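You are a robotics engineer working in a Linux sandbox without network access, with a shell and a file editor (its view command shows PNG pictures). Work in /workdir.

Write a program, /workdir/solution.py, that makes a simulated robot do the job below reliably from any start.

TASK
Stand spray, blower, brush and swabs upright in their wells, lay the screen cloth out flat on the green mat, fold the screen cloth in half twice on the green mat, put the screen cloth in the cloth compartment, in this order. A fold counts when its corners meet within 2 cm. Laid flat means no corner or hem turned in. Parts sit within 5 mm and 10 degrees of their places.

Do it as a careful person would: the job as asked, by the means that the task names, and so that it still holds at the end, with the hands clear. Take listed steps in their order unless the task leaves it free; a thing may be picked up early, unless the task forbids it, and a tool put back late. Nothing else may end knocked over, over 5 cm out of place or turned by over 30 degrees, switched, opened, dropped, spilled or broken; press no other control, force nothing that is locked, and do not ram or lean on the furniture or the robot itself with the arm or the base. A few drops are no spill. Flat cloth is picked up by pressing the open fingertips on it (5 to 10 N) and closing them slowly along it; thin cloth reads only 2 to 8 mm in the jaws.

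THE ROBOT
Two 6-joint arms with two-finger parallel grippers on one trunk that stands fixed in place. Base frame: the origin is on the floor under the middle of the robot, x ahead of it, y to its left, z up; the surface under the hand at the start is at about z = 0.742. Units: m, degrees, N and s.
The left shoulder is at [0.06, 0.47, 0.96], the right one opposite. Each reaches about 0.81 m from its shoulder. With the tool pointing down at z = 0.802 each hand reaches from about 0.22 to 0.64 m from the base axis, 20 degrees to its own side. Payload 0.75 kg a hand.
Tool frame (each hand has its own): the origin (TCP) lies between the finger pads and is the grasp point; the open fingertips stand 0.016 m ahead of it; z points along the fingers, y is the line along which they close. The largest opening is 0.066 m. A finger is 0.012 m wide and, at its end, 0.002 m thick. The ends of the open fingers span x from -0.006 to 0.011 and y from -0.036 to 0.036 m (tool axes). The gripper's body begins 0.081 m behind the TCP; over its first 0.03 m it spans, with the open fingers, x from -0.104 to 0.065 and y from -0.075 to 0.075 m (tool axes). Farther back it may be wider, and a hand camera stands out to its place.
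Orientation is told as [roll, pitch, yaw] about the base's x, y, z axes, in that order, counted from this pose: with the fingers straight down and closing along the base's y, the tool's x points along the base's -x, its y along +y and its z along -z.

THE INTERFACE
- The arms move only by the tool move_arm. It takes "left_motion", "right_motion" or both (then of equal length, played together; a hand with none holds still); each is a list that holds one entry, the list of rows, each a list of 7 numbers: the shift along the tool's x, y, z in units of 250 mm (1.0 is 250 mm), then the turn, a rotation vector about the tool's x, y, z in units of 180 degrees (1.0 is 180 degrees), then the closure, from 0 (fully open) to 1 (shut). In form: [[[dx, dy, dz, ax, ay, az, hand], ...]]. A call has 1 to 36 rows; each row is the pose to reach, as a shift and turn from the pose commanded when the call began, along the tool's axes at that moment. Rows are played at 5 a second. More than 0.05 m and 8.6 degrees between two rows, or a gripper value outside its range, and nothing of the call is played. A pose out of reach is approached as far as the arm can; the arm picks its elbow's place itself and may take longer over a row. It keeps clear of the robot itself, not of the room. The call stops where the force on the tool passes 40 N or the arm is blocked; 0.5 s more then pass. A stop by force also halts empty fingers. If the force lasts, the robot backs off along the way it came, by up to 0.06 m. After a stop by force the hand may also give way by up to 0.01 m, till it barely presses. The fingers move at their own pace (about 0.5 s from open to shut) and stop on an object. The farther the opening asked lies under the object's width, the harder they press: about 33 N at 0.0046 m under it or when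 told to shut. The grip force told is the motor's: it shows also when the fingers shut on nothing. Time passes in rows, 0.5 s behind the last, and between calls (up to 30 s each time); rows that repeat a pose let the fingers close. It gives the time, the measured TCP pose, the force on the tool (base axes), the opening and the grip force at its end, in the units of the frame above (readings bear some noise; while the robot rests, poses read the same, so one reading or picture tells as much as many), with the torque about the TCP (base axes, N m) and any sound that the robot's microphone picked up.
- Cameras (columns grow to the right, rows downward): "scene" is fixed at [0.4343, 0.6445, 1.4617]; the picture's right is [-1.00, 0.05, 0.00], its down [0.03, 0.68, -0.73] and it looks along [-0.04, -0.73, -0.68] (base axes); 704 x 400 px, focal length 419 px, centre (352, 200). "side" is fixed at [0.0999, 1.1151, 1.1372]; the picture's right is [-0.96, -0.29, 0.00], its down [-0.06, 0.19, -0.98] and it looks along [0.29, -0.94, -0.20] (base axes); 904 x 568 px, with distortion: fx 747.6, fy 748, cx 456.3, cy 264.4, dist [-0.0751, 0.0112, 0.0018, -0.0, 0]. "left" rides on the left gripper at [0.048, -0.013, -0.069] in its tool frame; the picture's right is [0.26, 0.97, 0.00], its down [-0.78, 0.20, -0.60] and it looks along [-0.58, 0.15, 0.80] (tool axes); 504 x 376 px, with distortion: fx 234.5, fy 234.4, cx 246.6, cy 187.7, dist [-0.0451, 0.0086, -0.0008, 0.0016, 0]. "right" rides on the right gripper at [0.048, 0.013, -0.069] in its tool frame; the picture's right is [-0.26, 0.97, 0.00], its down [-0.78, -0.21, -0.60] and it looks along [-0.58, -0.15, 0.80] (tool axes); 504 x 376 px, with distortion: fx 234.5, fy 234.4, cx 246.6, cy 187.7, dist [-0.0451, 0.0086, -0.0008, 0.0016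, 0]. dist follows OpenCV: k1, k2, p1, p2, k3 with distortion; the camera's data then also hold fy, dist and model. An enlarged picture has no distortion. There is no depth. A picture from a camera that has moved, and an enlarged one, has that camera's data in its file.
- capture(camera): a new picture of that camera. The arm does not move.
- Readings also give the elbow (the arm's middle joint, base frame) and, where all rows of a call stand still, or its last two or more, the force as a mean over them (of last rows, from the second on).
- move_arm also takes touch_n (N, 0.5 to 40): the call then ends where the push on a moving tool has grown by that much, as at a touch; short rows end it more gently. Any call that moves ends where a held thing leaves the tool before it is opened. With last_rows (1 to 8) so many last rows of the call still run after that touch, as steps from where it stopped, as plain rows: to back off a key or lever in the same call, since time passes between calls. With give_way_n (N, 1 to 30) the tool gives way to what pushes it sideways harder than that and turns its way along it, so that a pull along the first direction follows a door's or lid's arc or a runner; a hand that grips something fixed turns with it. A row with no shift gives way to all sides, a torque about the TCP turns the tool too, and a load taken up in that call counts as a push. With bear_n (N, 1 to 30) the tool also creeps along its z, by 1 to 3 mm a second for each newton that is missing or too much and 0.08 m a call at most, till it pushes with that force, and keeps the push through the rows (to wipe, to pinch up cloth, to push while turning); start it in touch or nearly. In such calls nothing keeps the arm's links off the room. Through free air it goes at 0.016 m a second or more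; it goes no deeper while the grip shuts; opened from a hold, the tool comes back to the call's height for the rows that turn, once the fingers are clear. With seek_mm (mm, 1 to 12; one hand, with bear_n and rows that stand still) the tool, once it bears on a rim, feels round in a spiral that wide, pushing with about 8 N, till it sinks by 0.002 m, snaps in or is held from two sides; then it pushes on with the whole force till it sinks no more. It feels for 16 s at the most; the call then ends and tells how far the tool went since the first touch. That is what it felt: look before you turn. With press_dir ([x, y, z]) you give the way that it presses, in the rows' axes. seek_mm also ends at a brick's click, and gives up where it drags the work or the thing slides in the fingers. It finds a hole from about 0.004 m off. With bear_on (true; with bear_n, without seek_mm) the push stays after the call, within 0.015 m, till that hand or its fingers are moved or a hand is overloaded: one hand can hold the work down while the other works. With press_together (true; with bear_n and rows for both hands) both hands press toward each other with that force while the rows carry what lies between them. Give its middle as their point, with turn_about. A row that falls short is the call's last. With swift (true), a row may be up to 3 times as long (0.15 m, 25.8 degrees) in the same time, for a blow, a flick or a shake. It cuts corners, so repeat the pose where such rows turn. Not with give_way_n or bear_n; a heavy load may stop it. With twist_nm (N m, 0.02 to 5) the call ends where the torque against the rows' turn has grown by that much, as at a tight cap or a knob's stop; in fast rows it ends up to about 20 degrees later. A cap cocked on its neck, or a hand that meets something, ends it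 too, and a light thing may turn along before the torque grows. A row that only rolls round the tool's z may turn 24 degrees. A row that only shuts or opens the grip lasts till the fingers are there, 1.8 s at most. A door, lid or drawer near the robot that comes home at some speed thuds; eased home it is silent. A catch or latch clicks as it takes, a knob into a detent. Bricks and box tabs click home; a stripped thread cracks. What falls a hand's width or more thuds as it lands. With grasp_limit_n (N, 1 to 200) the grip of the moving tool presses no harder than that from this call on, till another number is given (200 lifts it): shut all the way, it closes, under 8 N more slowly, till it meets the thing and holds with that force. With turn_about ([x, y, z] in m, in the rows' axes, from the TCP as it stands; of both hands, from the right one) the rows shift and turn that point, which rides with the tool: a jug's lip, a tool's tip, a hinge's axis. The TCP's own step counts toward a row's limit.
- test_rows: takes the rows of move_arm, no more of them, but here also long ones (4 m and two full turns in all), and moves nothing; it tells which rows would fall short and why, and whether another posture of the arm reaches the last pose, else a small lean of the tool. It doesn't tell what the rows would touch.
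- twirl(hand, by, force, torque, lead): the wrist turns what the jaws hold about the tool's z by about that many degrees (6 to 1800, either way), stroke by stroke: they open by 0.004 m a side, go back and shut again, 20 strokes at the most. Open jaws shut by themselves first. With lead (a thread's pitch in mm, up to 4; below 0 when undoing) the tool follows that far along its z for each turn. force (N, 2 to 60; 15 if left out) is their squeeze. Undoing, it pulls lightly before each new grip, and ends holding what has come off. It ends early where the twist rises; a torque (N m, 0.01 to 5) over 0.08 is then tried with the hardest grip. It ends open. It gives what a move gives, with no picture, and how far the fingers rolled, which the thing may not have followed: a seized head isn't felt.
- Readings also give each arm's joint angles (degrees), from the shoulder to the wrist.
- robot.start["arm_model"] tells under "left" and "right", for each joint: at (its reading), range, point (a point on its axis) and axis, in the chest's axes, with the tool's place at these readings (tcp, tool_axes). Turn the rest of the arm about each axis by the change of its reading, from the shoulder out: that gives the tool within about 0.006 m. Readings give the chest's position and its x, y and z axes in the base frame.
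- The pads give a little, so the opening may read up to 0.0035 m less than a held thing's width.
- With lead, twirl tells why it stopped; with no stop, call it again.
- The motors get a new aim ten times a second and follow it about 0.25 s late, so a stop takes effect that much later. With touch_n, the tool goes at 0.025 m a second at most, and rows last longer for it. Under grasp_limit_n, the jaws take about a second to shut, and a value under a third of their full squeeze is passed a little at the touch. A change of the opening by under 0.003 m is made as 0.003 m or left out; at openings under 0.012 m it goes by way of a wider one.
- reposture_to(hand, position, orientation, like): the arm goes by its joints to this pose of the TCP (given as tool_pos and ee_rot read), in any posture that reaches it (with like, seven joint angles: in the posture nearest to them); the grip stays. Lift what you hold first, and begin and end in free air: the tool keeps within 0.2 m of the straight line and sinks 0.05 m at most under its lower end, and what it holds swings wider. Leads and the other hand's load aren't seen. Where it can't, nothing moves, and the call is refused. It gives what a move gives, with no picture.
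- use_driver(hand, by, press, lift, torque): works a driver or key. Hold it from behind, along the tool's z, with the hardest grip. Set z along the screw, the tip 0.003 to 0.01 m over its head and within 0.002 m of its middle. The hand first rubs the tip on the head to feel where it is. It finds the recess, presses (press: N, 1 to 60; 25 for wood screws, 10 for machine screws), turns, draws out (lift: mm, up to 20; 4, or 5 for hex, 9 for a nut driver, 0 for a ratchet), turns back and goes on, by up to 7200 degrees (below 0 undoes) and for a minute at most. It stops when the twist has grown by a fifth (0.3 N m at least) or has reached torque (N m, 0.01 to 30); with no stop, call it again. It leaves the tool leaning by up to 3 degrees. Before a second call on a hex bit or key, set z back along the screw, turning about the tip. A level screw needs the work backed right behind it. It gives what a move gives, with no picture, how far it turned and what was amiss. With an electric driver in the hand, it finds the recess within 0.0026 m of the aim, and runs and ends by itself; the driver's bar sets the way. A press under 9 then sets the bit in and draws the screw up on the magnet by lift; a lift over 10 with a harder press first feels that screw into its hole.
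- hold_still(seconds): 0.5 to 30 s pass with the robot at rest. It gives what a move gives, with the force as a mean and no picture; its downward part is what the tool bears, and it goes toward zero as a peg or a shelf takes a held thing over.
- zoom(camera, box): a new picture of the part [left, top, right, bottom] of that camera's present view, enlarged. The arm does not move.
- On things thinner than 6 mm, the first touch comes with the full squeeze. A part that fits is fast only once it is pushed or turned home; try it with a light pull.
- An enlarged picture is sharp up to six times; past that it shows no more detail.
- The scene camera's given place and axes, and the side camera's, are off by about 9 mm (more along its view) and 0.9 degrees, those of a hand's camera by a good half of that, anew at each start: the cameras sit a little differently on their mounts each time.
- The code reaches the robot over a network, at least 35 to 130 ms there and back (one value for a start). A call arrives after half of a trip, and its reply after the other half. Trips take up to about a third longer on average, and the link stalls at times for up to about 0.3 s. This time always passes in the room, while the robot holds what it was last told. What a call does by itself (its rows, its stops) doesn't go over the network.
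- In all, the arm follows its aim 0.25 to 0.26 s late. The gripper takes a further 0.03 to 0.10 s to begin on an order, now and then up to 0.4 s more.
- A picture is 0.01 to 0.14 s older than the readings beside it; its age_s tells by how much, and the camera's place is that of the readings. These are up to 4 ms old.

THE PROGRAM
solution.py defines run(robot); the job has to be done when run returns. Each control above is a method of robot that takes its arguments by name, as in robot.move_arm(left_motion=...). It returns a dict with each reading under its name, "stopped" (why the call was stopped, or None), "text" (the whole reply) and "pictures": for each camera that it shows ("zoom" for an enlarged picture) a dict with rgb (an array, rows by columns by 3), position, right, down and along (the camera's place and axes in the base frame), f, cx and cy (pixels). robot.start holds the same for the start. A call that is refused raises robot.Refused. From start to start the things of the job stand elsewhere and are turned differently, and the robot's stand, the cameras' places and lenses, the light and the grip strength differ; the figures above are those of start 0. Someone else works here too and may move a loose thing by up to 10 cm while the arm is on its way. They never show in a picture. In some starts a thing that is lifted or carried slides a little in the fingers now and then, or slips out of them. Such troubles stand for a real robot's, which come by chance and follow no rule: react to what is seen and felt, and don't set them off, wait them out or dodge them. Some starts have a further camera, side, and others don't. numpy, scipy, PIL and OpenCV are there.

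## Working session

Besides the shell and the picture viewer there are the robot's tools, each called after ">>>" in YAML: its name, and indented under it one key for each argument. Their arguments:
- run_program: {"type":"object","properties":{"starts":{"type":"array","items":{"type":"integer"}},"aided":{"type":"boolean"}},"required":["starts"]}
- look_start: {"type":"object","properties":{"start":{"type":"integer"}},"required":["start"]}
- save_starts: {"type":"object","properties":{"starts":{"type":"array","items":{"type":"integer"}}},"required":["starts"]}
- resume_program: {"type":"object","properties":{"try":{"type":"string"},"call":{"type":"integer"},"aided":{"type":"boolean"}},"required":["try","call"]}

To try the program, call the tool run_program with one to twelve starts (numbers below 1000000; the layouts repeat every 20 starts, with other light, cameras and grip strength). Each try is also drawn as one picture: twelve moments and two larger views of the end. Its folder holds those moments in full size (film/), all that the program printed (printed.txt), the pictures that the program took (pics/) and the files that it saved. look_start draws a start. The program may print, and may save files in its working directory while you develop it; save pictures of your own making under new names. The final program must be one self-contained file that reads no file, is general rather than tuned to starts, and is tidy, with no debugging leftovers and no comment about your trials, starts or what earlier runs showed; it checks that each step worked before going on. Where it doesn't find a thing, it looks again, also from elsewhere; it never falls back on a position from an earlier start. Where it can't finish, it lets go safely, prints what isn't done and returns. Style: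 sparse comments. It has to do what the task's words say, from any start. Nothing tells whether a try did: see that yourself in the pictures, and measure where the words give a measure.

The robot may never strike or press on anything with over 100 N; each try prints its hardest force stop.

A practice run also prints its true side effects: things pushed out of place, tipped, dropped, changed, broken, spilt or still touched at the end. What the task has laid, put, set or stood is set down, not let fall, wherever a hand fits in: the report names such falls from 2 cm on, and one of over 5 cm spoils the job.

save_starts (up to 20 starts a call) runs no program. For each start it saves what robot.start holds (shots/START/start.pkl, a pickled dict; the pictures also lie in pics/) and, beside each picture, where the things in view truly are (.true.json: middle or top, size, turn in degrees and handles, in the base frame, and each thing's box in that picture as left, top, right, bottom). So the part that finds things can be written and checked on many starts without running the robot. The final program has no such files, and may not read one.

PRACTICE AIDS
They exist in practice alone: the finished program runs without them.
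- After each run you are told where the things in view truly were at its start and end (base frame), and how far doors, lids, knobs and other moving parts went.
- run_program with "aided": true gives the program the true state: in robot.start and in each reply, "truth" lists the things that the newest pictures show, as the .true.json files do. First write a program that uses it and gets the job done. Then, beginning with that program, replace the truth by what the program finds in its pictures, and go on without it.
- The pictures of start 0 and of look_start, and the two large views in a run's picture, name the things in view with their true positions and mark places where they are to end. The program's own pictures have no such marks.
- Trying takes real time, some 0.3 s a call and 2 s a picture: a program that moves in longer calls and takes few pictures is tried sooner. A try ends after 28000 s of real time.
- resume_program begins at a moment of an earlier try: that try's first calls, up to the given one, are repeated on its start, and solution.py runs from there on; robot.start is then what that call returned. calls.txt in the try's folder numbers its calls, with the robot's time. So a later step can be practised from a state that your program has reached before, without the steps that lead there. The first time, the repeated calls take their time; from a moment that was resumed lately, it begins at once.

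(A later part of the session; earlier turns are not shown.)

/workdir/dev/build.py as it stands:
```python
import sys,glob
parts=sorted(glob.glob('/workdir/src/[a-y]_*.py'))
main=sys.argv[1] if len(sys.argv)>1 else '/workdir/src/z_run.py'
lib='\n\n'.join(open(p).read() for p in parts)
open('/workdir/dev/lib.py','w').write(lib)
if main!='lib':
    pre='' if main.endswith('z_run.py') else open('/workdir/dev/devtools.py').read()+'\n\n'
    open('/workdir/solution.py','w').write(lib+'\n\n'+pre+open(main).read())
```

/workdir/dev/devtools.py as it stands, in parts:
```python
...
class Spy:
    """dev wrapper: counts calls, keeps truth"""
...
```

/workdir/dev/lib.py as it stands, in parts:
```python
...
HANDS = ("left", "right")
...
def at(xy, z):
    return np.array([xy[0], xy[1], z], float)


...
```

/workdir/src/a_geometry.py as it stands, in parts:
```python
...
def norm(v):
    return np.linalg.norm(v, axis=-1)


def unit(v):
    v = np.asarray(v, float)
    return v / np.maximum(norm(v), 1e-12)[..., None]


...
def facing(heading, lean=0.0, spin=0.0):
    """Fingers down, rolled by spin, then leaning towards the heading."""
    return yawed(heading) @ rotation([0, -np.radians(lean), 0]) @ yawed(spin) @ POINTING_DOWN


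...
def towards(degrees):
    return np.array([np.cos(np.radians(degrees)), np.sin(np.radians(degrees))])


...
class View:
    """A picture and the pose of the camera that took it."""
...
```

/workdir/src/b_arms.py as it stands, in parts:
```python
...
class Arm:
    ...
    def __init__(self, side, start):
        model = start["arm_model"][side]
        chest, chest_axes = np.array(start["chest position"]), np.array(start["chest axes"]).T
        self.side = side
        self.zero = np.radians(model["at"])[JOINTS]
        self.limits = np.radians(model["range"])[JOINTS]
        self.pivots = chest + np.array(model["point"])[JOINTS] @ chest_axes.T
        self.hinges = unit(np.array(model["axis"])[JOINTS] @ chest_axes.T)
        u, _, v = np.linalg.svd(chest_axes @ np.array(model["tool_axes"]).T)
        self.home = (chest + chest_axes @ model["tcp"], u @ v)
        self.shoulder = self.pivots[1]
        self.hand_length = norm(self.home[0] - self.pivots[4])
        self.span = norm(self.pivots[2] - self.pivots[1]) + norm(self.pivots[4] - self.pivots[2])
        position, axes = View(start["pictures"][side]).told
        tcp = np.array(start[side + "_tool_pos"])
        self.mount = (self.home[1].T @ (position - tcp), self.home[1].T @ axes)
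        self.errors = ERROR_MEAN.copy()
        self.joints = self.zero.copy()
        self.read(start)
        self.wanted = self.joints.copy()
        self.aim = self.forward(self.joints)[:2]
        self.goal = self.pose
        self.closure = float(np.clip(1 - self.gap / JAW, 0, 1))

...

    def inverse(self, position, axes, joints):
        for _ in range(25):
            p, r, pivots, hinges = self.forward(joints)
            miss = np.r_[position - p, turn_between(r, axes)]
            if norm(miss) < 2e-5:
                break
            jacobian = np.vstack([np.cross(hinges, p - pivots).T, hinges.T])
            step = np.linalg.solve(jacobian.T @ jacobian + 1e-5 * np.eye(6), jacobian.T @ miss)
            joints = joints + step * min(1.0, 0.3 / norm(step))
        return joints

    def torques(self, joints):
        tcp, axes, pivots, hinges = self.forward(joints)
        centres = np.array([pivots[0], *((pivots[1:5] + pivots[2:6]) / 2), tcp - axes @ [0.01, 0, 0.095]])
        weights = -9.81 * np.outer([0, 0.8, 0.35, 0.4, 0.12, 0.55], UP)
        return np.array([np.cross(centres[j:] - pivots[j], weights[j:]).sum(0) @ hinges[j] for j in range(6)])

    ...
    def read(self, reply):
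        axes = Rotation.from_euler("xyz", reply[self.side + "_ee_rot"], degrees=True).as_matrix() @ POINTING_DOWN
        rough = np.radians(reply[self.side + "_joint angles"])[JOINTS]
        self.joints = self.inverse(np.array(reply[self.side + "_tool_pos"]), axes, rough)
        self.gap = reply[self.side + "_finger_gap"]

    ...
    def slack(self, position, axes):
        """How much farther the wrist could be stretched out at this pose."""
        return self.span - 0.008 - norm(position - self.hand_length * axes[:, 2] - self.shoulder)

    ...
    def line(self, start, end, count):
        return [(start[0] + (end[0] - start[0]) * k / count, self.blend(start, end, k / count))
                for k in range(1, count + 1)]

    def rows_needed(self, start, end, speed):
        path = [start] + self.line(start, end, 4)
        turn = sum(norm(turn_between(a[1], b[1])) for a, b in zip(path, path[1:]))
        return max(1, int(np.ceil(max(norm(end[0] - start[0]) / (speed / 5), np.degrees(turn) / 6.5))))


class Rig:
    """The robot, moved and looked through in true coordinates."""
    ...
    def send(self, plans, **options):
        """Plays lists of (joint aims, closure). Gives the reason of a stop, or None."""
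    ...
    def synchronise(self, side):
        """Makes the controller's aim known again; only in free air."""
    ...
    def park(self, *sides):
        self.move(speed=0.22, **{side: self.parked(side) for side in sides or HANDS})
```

>>> run_program:
  starts: [6]

```text
start 6: the program ran to its end; ended at 156 s after 54 calls; force stops 0; side effects: none; picture: runs/005_start6/film.png
truly, at the start (base frame, m): spray bottle middle [0.511, 0.249, 0.799], turned 91.0 degrees; air blower middle [0.671, 0.176, 0.802], turned -88.0 degrees; dust brush middle [0.542, 0.131, 0.795], turned -78.0 degrees; swab tube middle [0.482, 0.164, 0.784], turned -115.0 degrees; screen cloth middle [0.394, 0.191, 0.761], its own corners [[0.369, 0.303, 0.741], [0.384, 0.193, 0.741], [0.502, 0.097, 0.755], [0.329, 0.212, 0.741]], 23% lying open; green mat top [0.46, -0.12, 0.742], turned 90.0 degrees; cloth compartment top [0.386, -0.455, 0.744], turned -90.0 degrees; network lead middle [0.376, 0.45, 0.743]; network plug middle [0.512, 0.421, 0.747], turned -90.0 degrees; network plug middle [0.512, 0.479, 0.747], turned -90.0 degrees
truly, at the end (base frame, m): spray bottle middle [0.511, 0.249, 0.799], turned 91.0 degrees; air blower middle [0.671, 0.176, 0.802], turned -88.0 degrees; dust brush middle [0.542, 0.131, 0.795], turned -78.0 degrees; swab tube middle [0.482, 0.164, 0.784], turned -115.0 degrees; screen cloth middle [0.394, 0.191, 0.761], its own corners [[0.369, 0.303, 0.741], [0.384, 0.193, 0.741], [0.502, 0.097, 0.755], [0.329, 0.212, 0.741]], 23% lying open; green mat top [0.46, -0.12, 0.742], turned 90.0 degrees; cloth compartment top [0.386, -0.455, 0.744], turned -90.0 degrees; kit case middle [0.42, -0.455, 0.754], turned -90.0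 degrees; network lead middle [0.376, 0.45, 0.743]; network plug middle [0.512, 0.421, 0.747], turned -90.0 degrees; network plug middle [0.512, 0.479, 0.747], turned -90.0 degrees
81      89.8 [0.4914, -0.2052, 0.7821] [-1.6, 2.6, -0.1] [1.9, 2.0, -8.1] []
  hold       90.9 [0.4916, -0.2051, 0.7826] [-1.5, 2.6, -0.1] [2.6, 1.4, -7.7] []
  hold       94.5 [0.4923, -0.2048, 0.784] [-1.5, 2.4, -0.1] [10.1, 6.2, -6.6] []
  hold       103.1 [0.4929, -0.2045, 0.7863] [-1.3, 2.3, -0.1] [7.7, 4.5, -5.3] []
touch        104.4 [0.4956, -0.2028, 0.7862] [-0.8, 1.4, -0.1] [1.8, -0.7, -0.9] ["stopped in row 2 (right hand): the force on the tool changed by as much as was asked; the commanded pose now lies on the row's line, as far along as the tool got"]
  hold       105.5 [0.4952, -0.203, 0.7866] [-0.9, 1.5, -0.1] [-7.7, -5.8, -0.7] []
  hold       109.1 [0.4956, -0.2027, 0.7868] [-0.8, 1.5, -0.1] [-5.9, -2.6, -0.3] []
  hold       117.7 [0.4959, -0.2023, 0.7872] [-0.8, 1.4, -0.1] [-3.0, -2.1, 0.4] []
up 5         118.9 [0.4922, -0.2048, 0.8198] [-1.7, 2.9, -0.1] [-0.6, 0.4, -7.5] []
  hold       120.0 [0.4924, -0.2048, 0.8205] [-1.7, 2.9, -0.1] [1.3, -0.1, -8.9] []
  hold       123.6 [0.4931, -0.2043, 0.822] [-1.6, 2.7, -0.1] [2.7, 1.5, -6.5] []
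  hold       132.1 [0.4943, -0.2036, 0.825] [-1.4, 2.4, -0.1] [6.2, 3.9, -5.4] []
rep .81      133.0 [0.4986, -0.2009, 0.8082] [-0.3, 0.6, -0.1] [1.8, 0.6, 3.8] []
  hold       134.1 [0.4984, -0.2012, 0.8074] [-0.3, 0.6, -0.1] [1.5, 2.0, 4.7] []
  hold       137.7 [0.4976, -0.2015, 0.8057] [-0.4, 0.7, -0.1] [-4.2, -2.3, 4.6] []
  hold       146.3 [0.4972, -0.2018, 0.8042] [-0.5, 0.9, -0.1] [-3.2, -1.7, 3.0] []
x+2mm        147.1 [0.498, -0.2014, 0.8044] [-0.5, 0.8, -0.1] [-14.9, -9.2, 2.1] []
x+2mm        147.9 [0.4994, -0.2009, 0.8045] [-0.5, 0.8, -0.1] [-14.3, -8.3, 3.3] []
x+2mm        148.7 [0.5018, -0.2009, 0.8045] [-0.5, 0.8, -0.1] [-15.1, -8.9, 1.6] []
x+2mm        149.5 [0.5041, -0.2011, 0.8045] [-0.4, 0.8, -0.1] [-15.6, -8.9, 2.0] []
z+2mm        150.3 [0.5042, -0.2011, 0.805] [-0.5, 0.8, -0.1] [-15.1, -7.1, 1.9] []
z+2mm        151.1 [0.5044, -0.201, 0.8063] [-0.5, 0.9, -0.1] [-13.9, -8.4, 1.0] []
z+2mm        151.9 [0.5045, -0.201, 0.8064] [-0.5, 0.9, -0.1] [-4.2, -2.4, 0.5] []
z+2mm        152.7 [0.5036, -0.2017, 0.8068] [-0.8, 1.3, -0.1] [-10.8, -7.1, -0.3] []
z-2mm        153.5 [0.5037, -0.2017, 0.8069] [-0.7, 1.3, -0.1] [-2.0, -1.0, 2.0] []
z-2mm        154.3 [0.5039, -0.2016, 0.8068] [-0.7, 1.2, -0.1] [-0.8, -0.5, 2.1] []
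z-2mm        155.1 [0.5044, -0.2012, 0.8069] [-0.6, 1.0, -0.1] [-6.4, -3.7, 2.6] []
z-2mm        155.9 [0.5054, -0.2007, 0.8058] [-0.5, 0.8, -0.1] [-4.8, -2.3, 4.2] []
```

```bash
cd /workdir; cat runs/005_start6/printed.txt | cut -c1-330
```

```text
start        0.0 [0.3305, -0.1286, 1.0442] [-0.5, 0.3, 0.1] [0.4, 0.2, -0.6] []
rep          1.2 [0.4947, -0.2021, 0.8946] [-0.8, 1.0, -0.1] [-14.3, -7.2, 0.1] []
  hold       2.3 [0.4953, -0.2021, 0.894] [-0.6, 1.0, -0.1] [-13.4, -7.0, 0.0] []
  hold       5.9 [0.4962, -0.2021, 0.8942] [-0.6, 0.9, -0.1] [-11.3, -6.5, 0.7] []
  hold       14.5 [0.4973, -0.2016, 0.8938] [-0.5, 0.8, -0.2] [-7.0, -4.5, 1.7] []
rep+2cm      15.3 [0.4966, -0.2021, 0.903] [-0.9, 1.5, -0.2] [-8.5, -4.4, -3.6] []
  hold       16.4 [0.4974, -0.2017, 0.9049] [-0.8, 1.4, -0.2] [-8.4, -4.4, -4.9] []
  hold       20.0 [0.4982, -0.2016, 0.9057] [-0.8, 1.3, -0.2] [-5.3, -4.1, -3.5] []
  hold       28.6 [0.4982, -0.2014, 0.9065] [-0.7, 1.2, -0.2] [-1.7, -1.4, -1.3] []
null         29.4 [0.4982, -0.2014, 0.9066] [-0.7, 1.2, -0.2] [-1.0, -1.8, -0.7] []
down .80     30.8 [0.4981, -0.2011, 0.7976] [-0.2, 0.4, -0.2] [2.8, 1.8, 4.8] []
  hold       31.9 [0.4974, -0.2016, 0.7961] [-0.2, 0.5, -0.2] [3.1, 0.4, 4.5] []
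  hold       35.4 [0.4968, -0.202, 0.795] [-0.3, 0.6, -0.2] [-0.2, 0.4, 3.9] []
  hold       44.0 [0.4961, -0.2024, 0.7932] [-0.4, 0.7, -0.2] [-2.4, -1.0, 2.9] []
up .84       45.0 [0.4916, -0.2055, 0.8094] [-1.6, 2.7, -0.2] [0.0, 0.2, -7.6] []
  hold       46.1 [0.4918, -0.2053, 0.8102] [-1.6, 2.7, -0.2] [-0.2, 1.2, -7.3] []
  hold       49.7 [0.4926, -0.205, 0.8118] [-1.5, 2.5, -0.2] [2.0, 1.4, -6.9] []
  hold       58.3 [0.4936, -0.2047, 0.8151] [-1.3, 2.2, -0.2] [4.5, 3.5, -5.2] []
down .77     59.5 [0.4989, -0.2014, 0.7682] [-0.2, 0.4, -0.2] [1.2, 1.4, 4.4] []
bear         61.3 [0.499, -0.2012, 0.7585] [-0.1, 0.3, -0.5] [-3.8, -3.4, 15.1] []
  hold       62.4 [0.499, -0.2012, 0.7584] [-0.1, 0.3, -0.5] [-4.2, -2.6, 15.2] []
  hold       66.0 [0.4991, -0.2012, 0.7584] [-0.1, 0.3, -0.6] [-5.1, -4.0, 16.0] []
  hold       74.5 [0.4992, -0.2012, 0.7584] [-0.1, 0.2, -0.7] [-5.8, -3.2, 15.8] []
up 5         75.8 [0.4909, -0.2063, 0.7757] [-1.6, 2.7, -0.2] [0.8, 0.2, -7.5] []
  hold       76.8 [0.4913, -0.2064, 0.7765] [-1.6, 2.7, -0.2] [1.7, 0.7, -7.5] []
  hold       80.4 [0.4919, -0.2053, 0.7781] [-1.5, 2.5, -0.1] [3.2, 2.5, -6.5] []
  hold       89.0 [0.4928, -0.2044, 0.7809] [-1.3, 2.2, -0.1] [5.0, 2.8, -5.1] []
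rep .81      89.8 [0.4914, -0.2052, 0.7821] [-1.6, 2.6, -0.1] [1.9, 2.0, -8.1] []
  hold       90.9 [0.4916, -0.2051, 0.7826] [-1.5, 2.6, -0.1] [2.6, 1.4, -7.7] []
  hold       94.5 [0.4923, -0.2048, 0.784] [-1.5, 2.4, -0.1] [10.1, 6.2, -6.6] []
  hold       103.1 [0.4929, -0.2045, 0.7863] [-1.3, 2.3, -0.1] [7.7, 4.5, -5.3] []
touch        104.4 [0.4956, -0.2028, 0.7862] [-0.8, 1.4, -0.1] [1.8, -0.7, -0.9] ["stopped in row 2 (right hand): the force on the tool changed by as much as was asked; the commanded pose now lies on the row's line, as far along as the tool got"]
  hold       105.5 [0.4952, -0.203, 0.7866] [-0.9, 1.5, -0.1] [-7.7, -5.8, -0.7] []
  hold       109.1 [0.4956, -0.2027, 0.7868] [-0.8, 1.5, -0.1] [-5.9, -2.6, -0.3] []
  hold       117.7 [0.4959, -0.2023, 0.7872] [-0.8, 1.4, -0.1] [-3.0, -2.1, 0.4] []
up 5         118.9 [0.4922, -0.2048, 0.8198] [-1.7, 2.9, -0.1] [-0.6, 0.4, -7.5] []
  hold       120.0 [0.4924, -0.2048, 0.8205] [-1.7, 2.9, -0.1] [1.3, -0.1, -8.9] []
  hold       123.6 [0.4931, -0.2043, 0.822] [-1.6, 2.7, -0.1] [2.7, 1.5, -6.5] []
  hold       132.1 [0.4943, -0.2036, 0.825] [-1.4, 2.4, -0.1] [6.2, 3.9, -5.4] []
rep .81      133.0 [0.4986, -0.2009, 0.8082] [-0.3, 0.6, -0.1] [1.8, 0.6, 3.8] []
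  hold       134.1 [0.4984, -0.2012, 0.8074] [-0.3, 0.6, -0.1] [1.5, 2.0, 4.7] []
  hold       137.7 [0.4976, -0.2015, 0.8057] [-0.4, 0.7, -0.1] [-4.2, -2.3, 4.6] []
  hold       146.3 [0.4972, -0.2018, 0.8042] [-0.5, 0.9, -0.1] [-3.2, -1.7, 3.0] []
x+2mm        147.1 [0.498, -0.2014, 0.8044] [-0.5, 0.8, -0.1] [-14.9, -9.2, 2.1] []
x+2mm        147.9 [0.4994, -0.2009, 0.8045] [-0.5, 0.8, -0.1] [-14.3, -8.3, 3.3] []
x+2mm        148.7 [0.5018, -0.2009, 0.8045] [-0.5, 0.8, -0.1] [-15.1, -8.9, 1.6] []
x+2mm        149.5 [0.5041, -0.2011, 0.8045] [-0.4, 0.8, -0.1] [-15.6, -8.9, 2.0] []
z+2mm        150.3 [0.5042, -0.2011, 0.805] [-0.5, 0.8, -0.1] [-15.1, -7.1, 1.9] []
z+2mm        151.1 [0.5044, -0.201, 0.8063] [-0.5, 0.9, -0.1] [-13.9, -8.4, 1.0] []
z+2mm        151.9 [0.5045, -0.201, 0.8064] [-0.5, 0.9, -0.1] [-4.2, -2.4, 0.5] []
z+2mm        152.7 [0.5036, -0.2017, 0.8068] [-0.8, 1.3, -0.1] [-10.8, -7.1, -0.3] []
z-2mm        153.5 [0.5037, -0.2017, 0.8069] [-0.7, 1.3, -0.1] [-2.0, -1.0, 2.0] []
z-2mm        154.3 [0.5039, -0.2016, 0.8068] [-0.7, 1.2, -0.1] [-0.8, -0.5, 2.1] []
z-2mm        155.1 [0.5044, -0.2012, 0.8069] [-0.6, 1.0, -0.1] [-6.4, -3.7, 2.6] []
z-2mm        155.9 [0.5054, -0.2007, 0.8058] [-0.5, 0.8, -0.1] [-4.8, -2.3, 4.2] []
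```

```bash
cd /workdir; python3 - <<'E'
import re
s=open('src/b_arms.py').read()
s=s.replace('''    def inverse(self, position, axes, joints):
        for _ in range(25):''','''    def inverse(self, position, axes, joints):
        stretch = position - self.hand_length * axes[:, 2] - self.shoulder
        position = position - unit(stretch) * max(0.0, norm(stretch) - self.span + 0.001)
        for _ in range(25):''')
s=s.replace('''            joints = joints + step * min(1.0, 0.3 / norm(step))
''','''            joints = joints + step * min(1.0, 0.3 / norm(step))
            joints[2] = max(joints[2], self.straight_elbow + 0.05)
''')
s=s.replace('''        position, axes = View(start["pictures"][side]).told
''','''        upper, lower = unit(np.diff(self.pivots[[1, 2, 4]], axis=0))
        self.straight_elbow = self.zero[2] - np.arccos(upper @ lower)
        position, axes = View(start["pictures"][side]).told
''')
s=s.replace("self.span - 0.008 -","self.span - 0.012 -")
open('src/b_arms.py','w').write(s)
E
cat > dev/x2.py <<'E'
def run(robot):
    rig = Rig(Spy(robot)); rng=np.random.default_rng(3); log=[]
    for h in HANDS: rig.synchronise(h)
    rig.park()
    for h in HANDS: rig.synchronise(h)
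    for it in range(70):
        plans={}; info={}
        for h,a in rig.arms.items():
            while True:
                if it%2==0:
                    hd=rng.uniform(-35,10) if h=='left' else rng.uniform(-5,40)
                    p=at(a.shoulder[:2]+rng.uniform(.3,.72)*towards(hd),rng.uniform(.97,1.1) if h=='left' else rng.uniform(.83,1.05))
                    R=facing(hd+rng.uniform(-25,25),rng.uniform(-10,45),rng.uniform(-90,90))
                else:
                    p=a.goal[0]+unit(rng.normal(size=3))*.04; R=a.goal[1]
                if a.slack(p,R)>0 and p[0]<.66 and p[2]>(.96 if h=='left' else .81) and (p[1]>.15 if h=='left' else p[1]<-.1): break
            info[h]=(p,R)
        n=max(a.rows_needed(a.goal,info[h],.2 if it%2==0 else .1) for h,a in rig.arms.items())
        qs={}
        for h,a in rig.arms.items():
            q=[a.wanted]
            for pose in a.line(a.goal,info[h],n): q.append(a.inverse(*pose,q[-1]))
            plans[h]=[(x,0) for x in q[1:]+[q[-1]]]; qs[h]=(np.array(q),a.joints.copy()); a.goal=info[h]; a.wanted=q[-1]
        rig.send(plans)
        for h,a in rig.arms.items(): log.append(dict(h=h,cmd=qs[h][0],before=qs[h][1],after=a.joints.copy(),tau=a.torques(a.joints)))
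    pickle.dump(log,open('servo.pkl','wb'))
E
python3 dev/build.py dev/x2.py
```

```text
(no output)
```

>>> run_program:
  starts: [1,6,9]

```text
start 1: the program ran to its end; ended at 185 s after 75 calls; force stops 0; side effects: none; picture: runs/006_start1/film.png
truly, at the start (base frame, m): spray bottle middle [0.466, 0.31, 0.799], turned -100.0 degrees; air blower middle [0.622, 0.128, 0.802], turned -150.0 degrees; dust brush middle [0.497, 0.107, 0.795], turned -90.0 degrees; swab tube middle [0.604, 0.2, 0.784], turned 38.0 degrees; screen cloth middle [0.379, 0.17, 0.76], its own corners [[0.34, 0.275, 0.741], [0.375, 0.176, 0.741], [0.485, 0.111, 0.741], [0.295, 0.144, 0.741]], 23% lying open; green mat top [0.46, -0.17, 0.742], turned 90.0 degrees; cloth compartment top [0.386, -0.505, 0.744], turned -90.0 degrees; video plug middle [0.51, 0.621, 0.746], turned -90.0 degrees; sound plug middle [0.513, 0.554, 0.745], turned -90.0 degrees; sound lead middle [0.376, 0.525, 0.743]; sound plug middle [0.513, 0.496, 0.745], turned -90.0 degrees; network plug middle [0.512, 0.429, 0.747], turned -90.0 degrees; network lead middle [0.376, 0.4, 0.743]
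truly, at the end (base frame, m): spray bottle middle [0.466, 0.31, 0.799], turned -100.0 degrees; air blower middle [0.622, 0.128, 0.802], turned -150.0 degrees; dust brush middle [0.497, 0.107, 0.795], turned -90.0 degrees; swab tube middle [0.604, 0.2, 0.784], turned 38.0 degrees; screen cloth middle [0.379, 0.17, 0.76], its own corners [[0.34, 0.275, 0.741], [0.375, 0.176, 0.741], [0.485, 0.111, 0.741], [0.295, 0.144, 0.741]], 23% lying open; green mat top [0.46, -0.17, 0.742], turned 90.0 degrees; cloth compartment top [0.386, -0.505, 0.744], turned -90.0 degrees; network lead middle [0.376, 0.4, 0.743]; kit case middle [0.42, -0.505, 0.754], turned -90.0 degrees; network plug middle [0.512, 0.429, 0.747], turned -90.0 degrees; network plug middle [0.512, 0.371, 0.747], turned -90.0 degrees; sound lead middle [0.376, 0.525, 0.743]; sound plug middle [0.513, 0.496, 0.745], turned -90.0 degrees; sound plug middle [0.513, 0.554, 0.745], turned -90.0 degrees; video plug middle [0.51, 0.621, 0.746], turned -90.0 degrees

start 6: the program ran to its end; ended at 182 s after 75 calls; force stops 0; side effects: none; picture: runs/006_start6/film.png
truly, at the start (base frame, m): spray bottle middle [0.511, 0.249, 0.799], turned 91.0 degrees; air blower middle [0.671, 0.176, 0.802], turned -88.0 degrees; dust brush middle [0.542, 0.131, 0.795], turned -78.0 degrees; swab tube middle [0.482, 0.164, 0.784], turned -115.0 degrees; screen cloth middle [0.394, 0.191, 0.761], its own corners [[0.369, 0.303, 0.741], [0.384, 0.193, 0.741], [0.502, 0.097, 0.755], [0.329, 0.212, 0.741]], 23% lying open; green mat top [0.46, -0.12, 0.742], turned 90.0 degrees; cloth compartment top [0.386, -0.455, 0.744], turned -90.0 degrees; network lead middle [0.376, 0.45, 0.743];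 network plug middle [0.512, 0.421, 0.747], turned -90.0 degrees; network plug middle [0.512, 0.479, 0.747], turned -90.0 degrees
truly, at the end (base frame, m): spray bottle middle [0.511, 0.249, 0.799], turned 91.0 degrees; air blower middle [0.671, 0.176, 0.802], turned -88.0 degrees; dust brush middle [0.542, 0.131, 0.795], turned -78.0 degrees; swab tube middle [0.482, 0.164, 0.784], turned -115.0 degrees; screen cloth middle [0.394, 0.191, 0.761], its own corners [[0.369, 0.303, 0.741], [0.384, 0.193, 0.741], [0.502, 0.097, 0.755], [0.329, 0.212, 0.741]], 23% lying open; green mat top [0.46, -0.12, 0.742], turned 90.0 degrees; cloth compartment top [0.386, -0.455, 0.744], turned -90.0 degrees; kit case middle [0.42, -0.455, 0.754], turned -90.0 degrees; network lead middle [0.376, 0.45, 0.743]; network plug middle [0.512, 0.421, 0.747], turned -90.0 degrees; network plug middle [0.512, 0.479, 0.747], turned -90.0 degrees; sound plug middle [0.513, 0.546, 0.745], turned -90.0 degrees; sound lead middle [0.376, 0.575, 0.743]; sound plug middle [0.513, 0.604, 0.745], turned -90.0 degrees; video plug middle [0.51, 0.671, 0.746], turned -90.0 degrees

start 9: the program ran to its end; ended at 184 s after 75 calls; force stops 0; side effects: none; picture: runs/006_start9/film.png
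truly, at the start (base frame, m): spray bottle middle [0.465, 0.302, 0.799], turned 101.0 degrees; air blower middle [0.516, 0.177, 0.802], turned 6.0 degrees; dust brush middle [0.505, 0.112, 0.795], turned -82.0 degrees; swab tube middle [0.601, 0.192, 0.784], turned 33.0 degrees; screen cloth middle [0.349, 0.184, 0.759], its own corners [[0.36, 0.303, 0.744], [0.319, 0.194, 0.741], [0.433, 0.111, 0.759], [0.303, 0.237, 0.743]], 23% lying open; green mat top [0.46, -0.12, 0.742], turned 90.0 degrees; cloth compartment top [0.386, -0.455, 0.744], turned -90.0 degrees; sound lead middle [0.376, 0.575, 0.743]; video plug middle [0.511, 0.671, 0.746], turned -90.0 degrees; kit case middle [0.42, -0.455, 0.754], turned -90.0 degrees; sound plug middle [0.513, 0.604, 0.745], turned -90.0 degrees; sound plug middle [0.513, 0.546, 0.745], turned -90.0 degrees; network lead middle [0.376, 0.45, 0.743]; network plug middle [0.512, 0.479, 0.747], turned -90.0 degrees
truly, at the end (base frame, m): spray bottle middle [0.465, 0.302, 0.799], turned 101.0 degrees; air blower middle [0.516, 0.177, 0.802], turned 6.0 degrees; dust brush middle [0.505, 0.112, 0.795], turned -82.0 degrees; swab tube middle [0.601, 0.192, 0.784], turned 33.0 degrees; screen cloth middle [0.349, 0.184, 0.759], its own corners [[0.36, 0.303, 0.744], [0.319, 0.194, 0.741], [0.433, 0.111, 0.759], [0.303, 0.237, 0.743]], 23% lying open; green mat top [0.46, -0.12, 0.742], turned 90.0 degrees; cloth compartment top [0.386, -0.455, 0.744], turned -90.0 degrees; kit case middle [0.42, -0.455, 0.754], turned -90.0 degrees; network lead middle [0.376, 0.45, 0.743]; network plug middle [0.512, 0.421, 0.747], turned -90.0 degrees; network plug middle [0.512, 0.479, 0.747], turned -90.0 degrees; sound plug middle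 [0.513, 0.546, 0.745], turned -90.0 degrees; sound lead middle [0.376, 0.575, 0.743]; sound plug middle [0.513, 0.604, 0.745], turned -90.0 degrees; video plug middle [0.511, 0.671, 0.746], turned -90.0 degrees
```

```bash
cd /workdir; cat runs/006*/printed.txt; cat > dev/fit4.py <<'E'
import pickle,numpy as np,glob
from scipy.optimize import least_squares
np.set_printoptions(linewidth=200,suppress=True,precision=2)
for f in sorted(glob.glob('runs/006*/servo.pkl')):
    D=pickle.load(open(f,'rb'))
    for h in ('left','right'):
        L=[d for d in D if d['h']==h]; out=[]
        for j in range(6):
            def model(x):
                r=[]
                for d in L:
                    q=np.degrees(d['before'][j]); t=d['tau'][j]; F=x[2]+x[3]*abs(t)
                    for c in np.degrees(d['cmd'][1:,j]):
                        c=c-x[0]-x[1]*t; q=np.clip(q,c-F,c+F)
                    r.append(q-np.degrees(d['after'][j]))
                return np.r_[r,x[0]*.5,x[1]*.05,x[3]*.1]
            o=least_squares(model,np.array([0,0,.3,0])); t=np.array([d['tau'][j] for d in L])
            out.append(np.r_[o.x,np.std(o.fun),t.mean(),t.std()])
        print(f[5:15],h,'rows: bias, bias/tau, fric, fric/tau, rms, tau, sd'); print(np.array(out).T[:7 if '1/' in f else 5])
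E
python3 dev/fit4.py
```

```text
006_start1 left rows: bias, bias/tau, fric, fric/tau, rms, tau, sd
[[-0.03 -0.28 -0.78  0.07  0.03 -0.07]
 [ 0.   -0.17  0.14 -0.57 -0.94 -0.63]
 [ 0.17  0.35  0.86  0.09  0.26  0.19]
 [ 0.    0.13 -0.1   0.81 -0.33  1.21]
 [ 0.16  0.21  0.32  0.16  0.24  0.25]
 [ 0.    4.78  3.43 -0.01  0.19 -0.  ]
 [ 0.    1.26  0.14  0.11  0.13  0.01]]
006_start1 right rows: bias, bias/tau, fric, fric/tau, rms, tau, sd
[[ -0.4   -0.11   0.03   1.36  -1.13  -2.7 ]
 [  0.    -0.39   0.39 -17.27  -1.19  97.25]
 [  0.39   1.11  -0.92   1.94   0.56   0.99]
 [  0.     0.04   0.51 -16.73  -1.07  -9.26]
 [  0.82   1.39   2.21   4.     1.67   4.8 ]
 [  0.     5.     3.16   0.     0.17   0.01]
 [  0.     1.5    0.37   0.09   0.13   0.01]]
006_start6 left rows: bias, bias/tau, fric, fric/tau, rms, tau, sd
[[-0.01 -0.12  0.23  0.06 -0.01 -0.03]
 [ 0.   -0.19 -0.18 -1.22 -0.35  3.59]
 [ 0.2   0.54  1.43  0.13  0.25  0.18]
 [ 0.    0.09 -0.29 -0.11 -0.03  0.18]
 [ 0.13  0.15  0.2   0.15  0.19  0.2 ]]
006_start6 right rows: bias, bias/tau, fric, fric/tau, rms, tau, sd
[[ -0.4   -0.02   0.22   1.48  -1.17  -2.73]
 [  0.    -0.4    0.35 -15.92  -1.27  80.61]
 [  0.38   1.17  -0.97   1.88   0.67   1.07]
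 [  0.     0.04   0.53 -16.15  -0.94 -13.02]
 [  0.78   1.36   2.18   3.95   1.7    4.71]]
006_start9 left rows: bias, bias/tau, fric, fric/tau, rms, tau, sd
[[-0.03 -0.23 -0.22  0.05 -0.01 -0.07]
 [ 0.   -0.17 -0.05 -0.93 -0.38  1.88]
 [ 0.17  0.56  0.41  0.11  0.28  0.23]
 [ 0.    0.1   0.02  0.23 -0.06  1.7 ]
 [ 0.11  0.15  0.23  0.13  0.2   0.2 ]]
006_start9 right rows: bias, bias/tau, fric, fric/tau, rms, tau, sd
[[ -0.39   0.01   0.09   1.36  -1.01  -2.52]
 [  0.    -0.4    0.32 -15.58  -1.2   72.53]
 [  0.39   1.02  -0.97   2.04   0.56   0.91]
 [  0.     0.05   0.53 -17.06  -0.83  -4.9 ]
 [  0.72   1.32   2.09   3.5    1.58   4.31]]
```

```bash
cd /workdir; python3 - <<'E'
import pickle,numpy as np
np.set_printoptions(linewidth=200,suppress=True,precision=1)
D=pickle.load(open('runs/006_start6/servo.pkl','rb'))
L=[d for d in D if d['h']=='right']
e=[np.abs(np.degrees(d['cmd'][-1]-d['after'])).max() for d in L]
print(np.round(e,1))
k=int(np.argmax(np.array(e)>3.5))
for d in L[max(0,k-2):k+3]: print(np.degrees(d['cmd'][-1]),np.degrees(d['cmd'][-1]-d['after']),len(d['cmd']),np.degrees(np.abs(np.diff(d['cmd'],axis=0))).max(0))
print(np.degrees(L[k]['cmd']))
E
```

```text
[ 0.5  1.4  0.9  1.8  0.8  0.6  1.   0.5  1.   0.7  1.6  0.6  0.9  2.   1.1  1.   1.4  1.   2.7  2.7  0.9  0.7  2.7  0.8  1.8  1.5  0.5  2.1  0.8  2.5  1.2  1.9  1.   1.2  1.   0.2  2.   2.2  1.1
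  0.8 21.9 31.5  4.4  4.1  5.2  5.9  4.8  5.  10.5 11.   3.5  5.4  8.6  9.4  2.9  3.4  9.8  7.1  6.4  6.5  7.8  9.3  4.2  3.   4.3  4.5  3.7  3.8  3.7  3.6]
[ 38.6  23.9  78.7   1.1  81.3 -23.5] [-0.   0.1 -1.1  0.1  0.2 -0.7] 15 [3.2 2.6 3.  0.1 1.1 4.2]
[ 37.2  28.4  78.4   1.   77.2 -25. ] [-0.2 -0.2 -0.8  0.1 -0.2 -0.3] 3 [0.7 2.3 0.3 0.  2.2 0.7]
[   1.7   -9.7  151.1   95.5   12.8 -197. ] [ -3.   -1.3   2.   18.5   2.5 -21.9] 15 [ 5.3  4.4  7.6 35.2  6.3 42.1]
[  11.1  -12.3  147.6   62.1    7.6 -156.1] [ -2.3  -2.3   1.9  28.2  -1.3 -31.5] 4 [ 3.2  1.1  1.3 15.5  2.1 17.9]
[  25.3    3.7  135.5   20.1   25.8 -122.7] [-0.9 -0.8  2.2  1.3 -3.2 -4.4] 13 [ 1.5  1.7  1.2 13.8  1.7 13.2]
[[  37.2   28.4   78.4    1.    77.2  -25. ]
 [  36.2   24.    85.9    0.1   70.9  -29. ]
 [  35.1   19.9   92.9   -0.7   64.8  -33. ]
 [  33.9   16.1   99.4   -1.6   59.   -37.1]
 [  32.5   12.5  105.5   -2.3   53.2  -41.2]
 [  31.     9.1  111.3   -2.9   47.6  -45.6]
 [  29.2    5.9  116.7   -3.3   42.1  -50.2]
 [  27.2    2.9  122.    -3.3   36.5  -55.2]
 [  25.     0.1  127.    -2.8   31.   -61. ]
 [  22.3   -2.4  131.7   -1.2   25.5  -68.1]
 [  19.3   -4.7  136.2    2.6   20.1  -77.5]
 [  15.8   -6.7  140.4   11.    14.9  -92. ]
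 [  11.7   -8.2  144.3   30.4   10.7 -117.7]
 [   7.1   -9.3  147.9   65.6    9.6 -159.8]
 [   1.7   -9.7  151.1   95.5   12.8 -197. ]]
```

```bash
cd /workdir; sed -i 's/L=\[d for d in D if d\[.h.\]==h\]; out=\[\]/L=[d for d in D if d["h"]==h][:40 if h=="right" else 70]; out=[]/; s/x\[0\]\*.5,x\[1\]\*.05,x\[3\]\*.1/x[0]*(.5 if j==1 else 50),x[1]*(.05 if j in (1,2,4) else 50),x[3]*(.1 if j==1 else 50)/; s/:7 if .1\/. in f else 5/:5/' dev/fit4.py; python3 dev/fit4.py
```

```text
006_start1 left rows: bias, bias/tau, fric, fric/tau, rms, tau, sd
[[-0.   -0.28 -0.    0.    0.   -0.  ]
 [ 0.   -0.17 -0.09 -0.   -0.79 -0.  ]
 [ 0.17  0.35  0.52  0.17  0.2   0.19]
 [ 0.    0.13 -0.    0.   -0.    0.  ]
 [ 0.16  0.21  0.33  0.19  0.24  0.25]]
006_start1 right rows: bias, bias/tau, fric, fric/tau, rms, tau, sd
[[ 0.   -0.31 -0.   -0.    0.    0.  ]
 [ 0.   -0.16 -0.11 -0.   -0.35  0.  ]
 [ 0.16  0.47  0.5   0.27  0.18  0.22]
 [ 0.    0.11 -0.    0.   -0.    0.  ]
 [ 0.15  0.16  0.22  0.3   0.19  0.33]]
006_start6 left rows: bias, bias/tau, fric, fric/tau, rms, tau, sd
[[-0.   -0.12  0.    0.   -0.   -0.  ]
 [ 0.   -0.19 -0.11 -0.   -0.38  0.  ]
 [ 0.2   0.54  0.43  0.17  0.24  0.2 ]
 [ 0.    0.09 -0.    0.   -0.    0.  ]
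 [ 0.13  0.15  0.2   0.19  0.19  0.21]]
006_start6 right rows: bias, bias/tau, fric, fric/tau, rms, tau, sd
[[-0.   -0.33  0.    0.    0.   -0.  ]
 [ 0.   -0.16 -0.11 -0.   -0.33 -0.  ]
 [ 0.15  0.59  0.48  0.15  0.31  0.23]
 [ 0.    0.1  -0.    0.    0.   -0.  ]
 [ 0.12  0.12  0.2   0.27  0.19  0.32]]
006_start9 left rows: bias, bias/tau, fric, fric/tau, rms, tau, sd
[[-0.   -0.23 -0.    0.   -0.   -0.  ]
 [ 0.   -0.17 -0.11 -0.   -0.41  0.  ]
 [ 0.16  0.56  0.49  0.17  0.27  0.25]
 [ 0.    0.1   0.    0.   -0.    0.  ]
 [ 0.11  0.15  0.23  0.16  0.2   0.2 ]]
006_start9 right rows: bias, bias/tau, fric, fric/tau, rms, tau, sd
[[-0.   -0.18 -0.    0.    0.   -0.  ]
 [ 0.   -0.18 -0.14 -0.   -0.02 -0.  ]
 [ 0.17  0.44  0.48  0.16  0.24  0.13]
 [ 0.    0.11  0.    0.   -0.   -0.  ]
 [ 0.13  0.17  0.26  0.24  0.23  0.29]]
```

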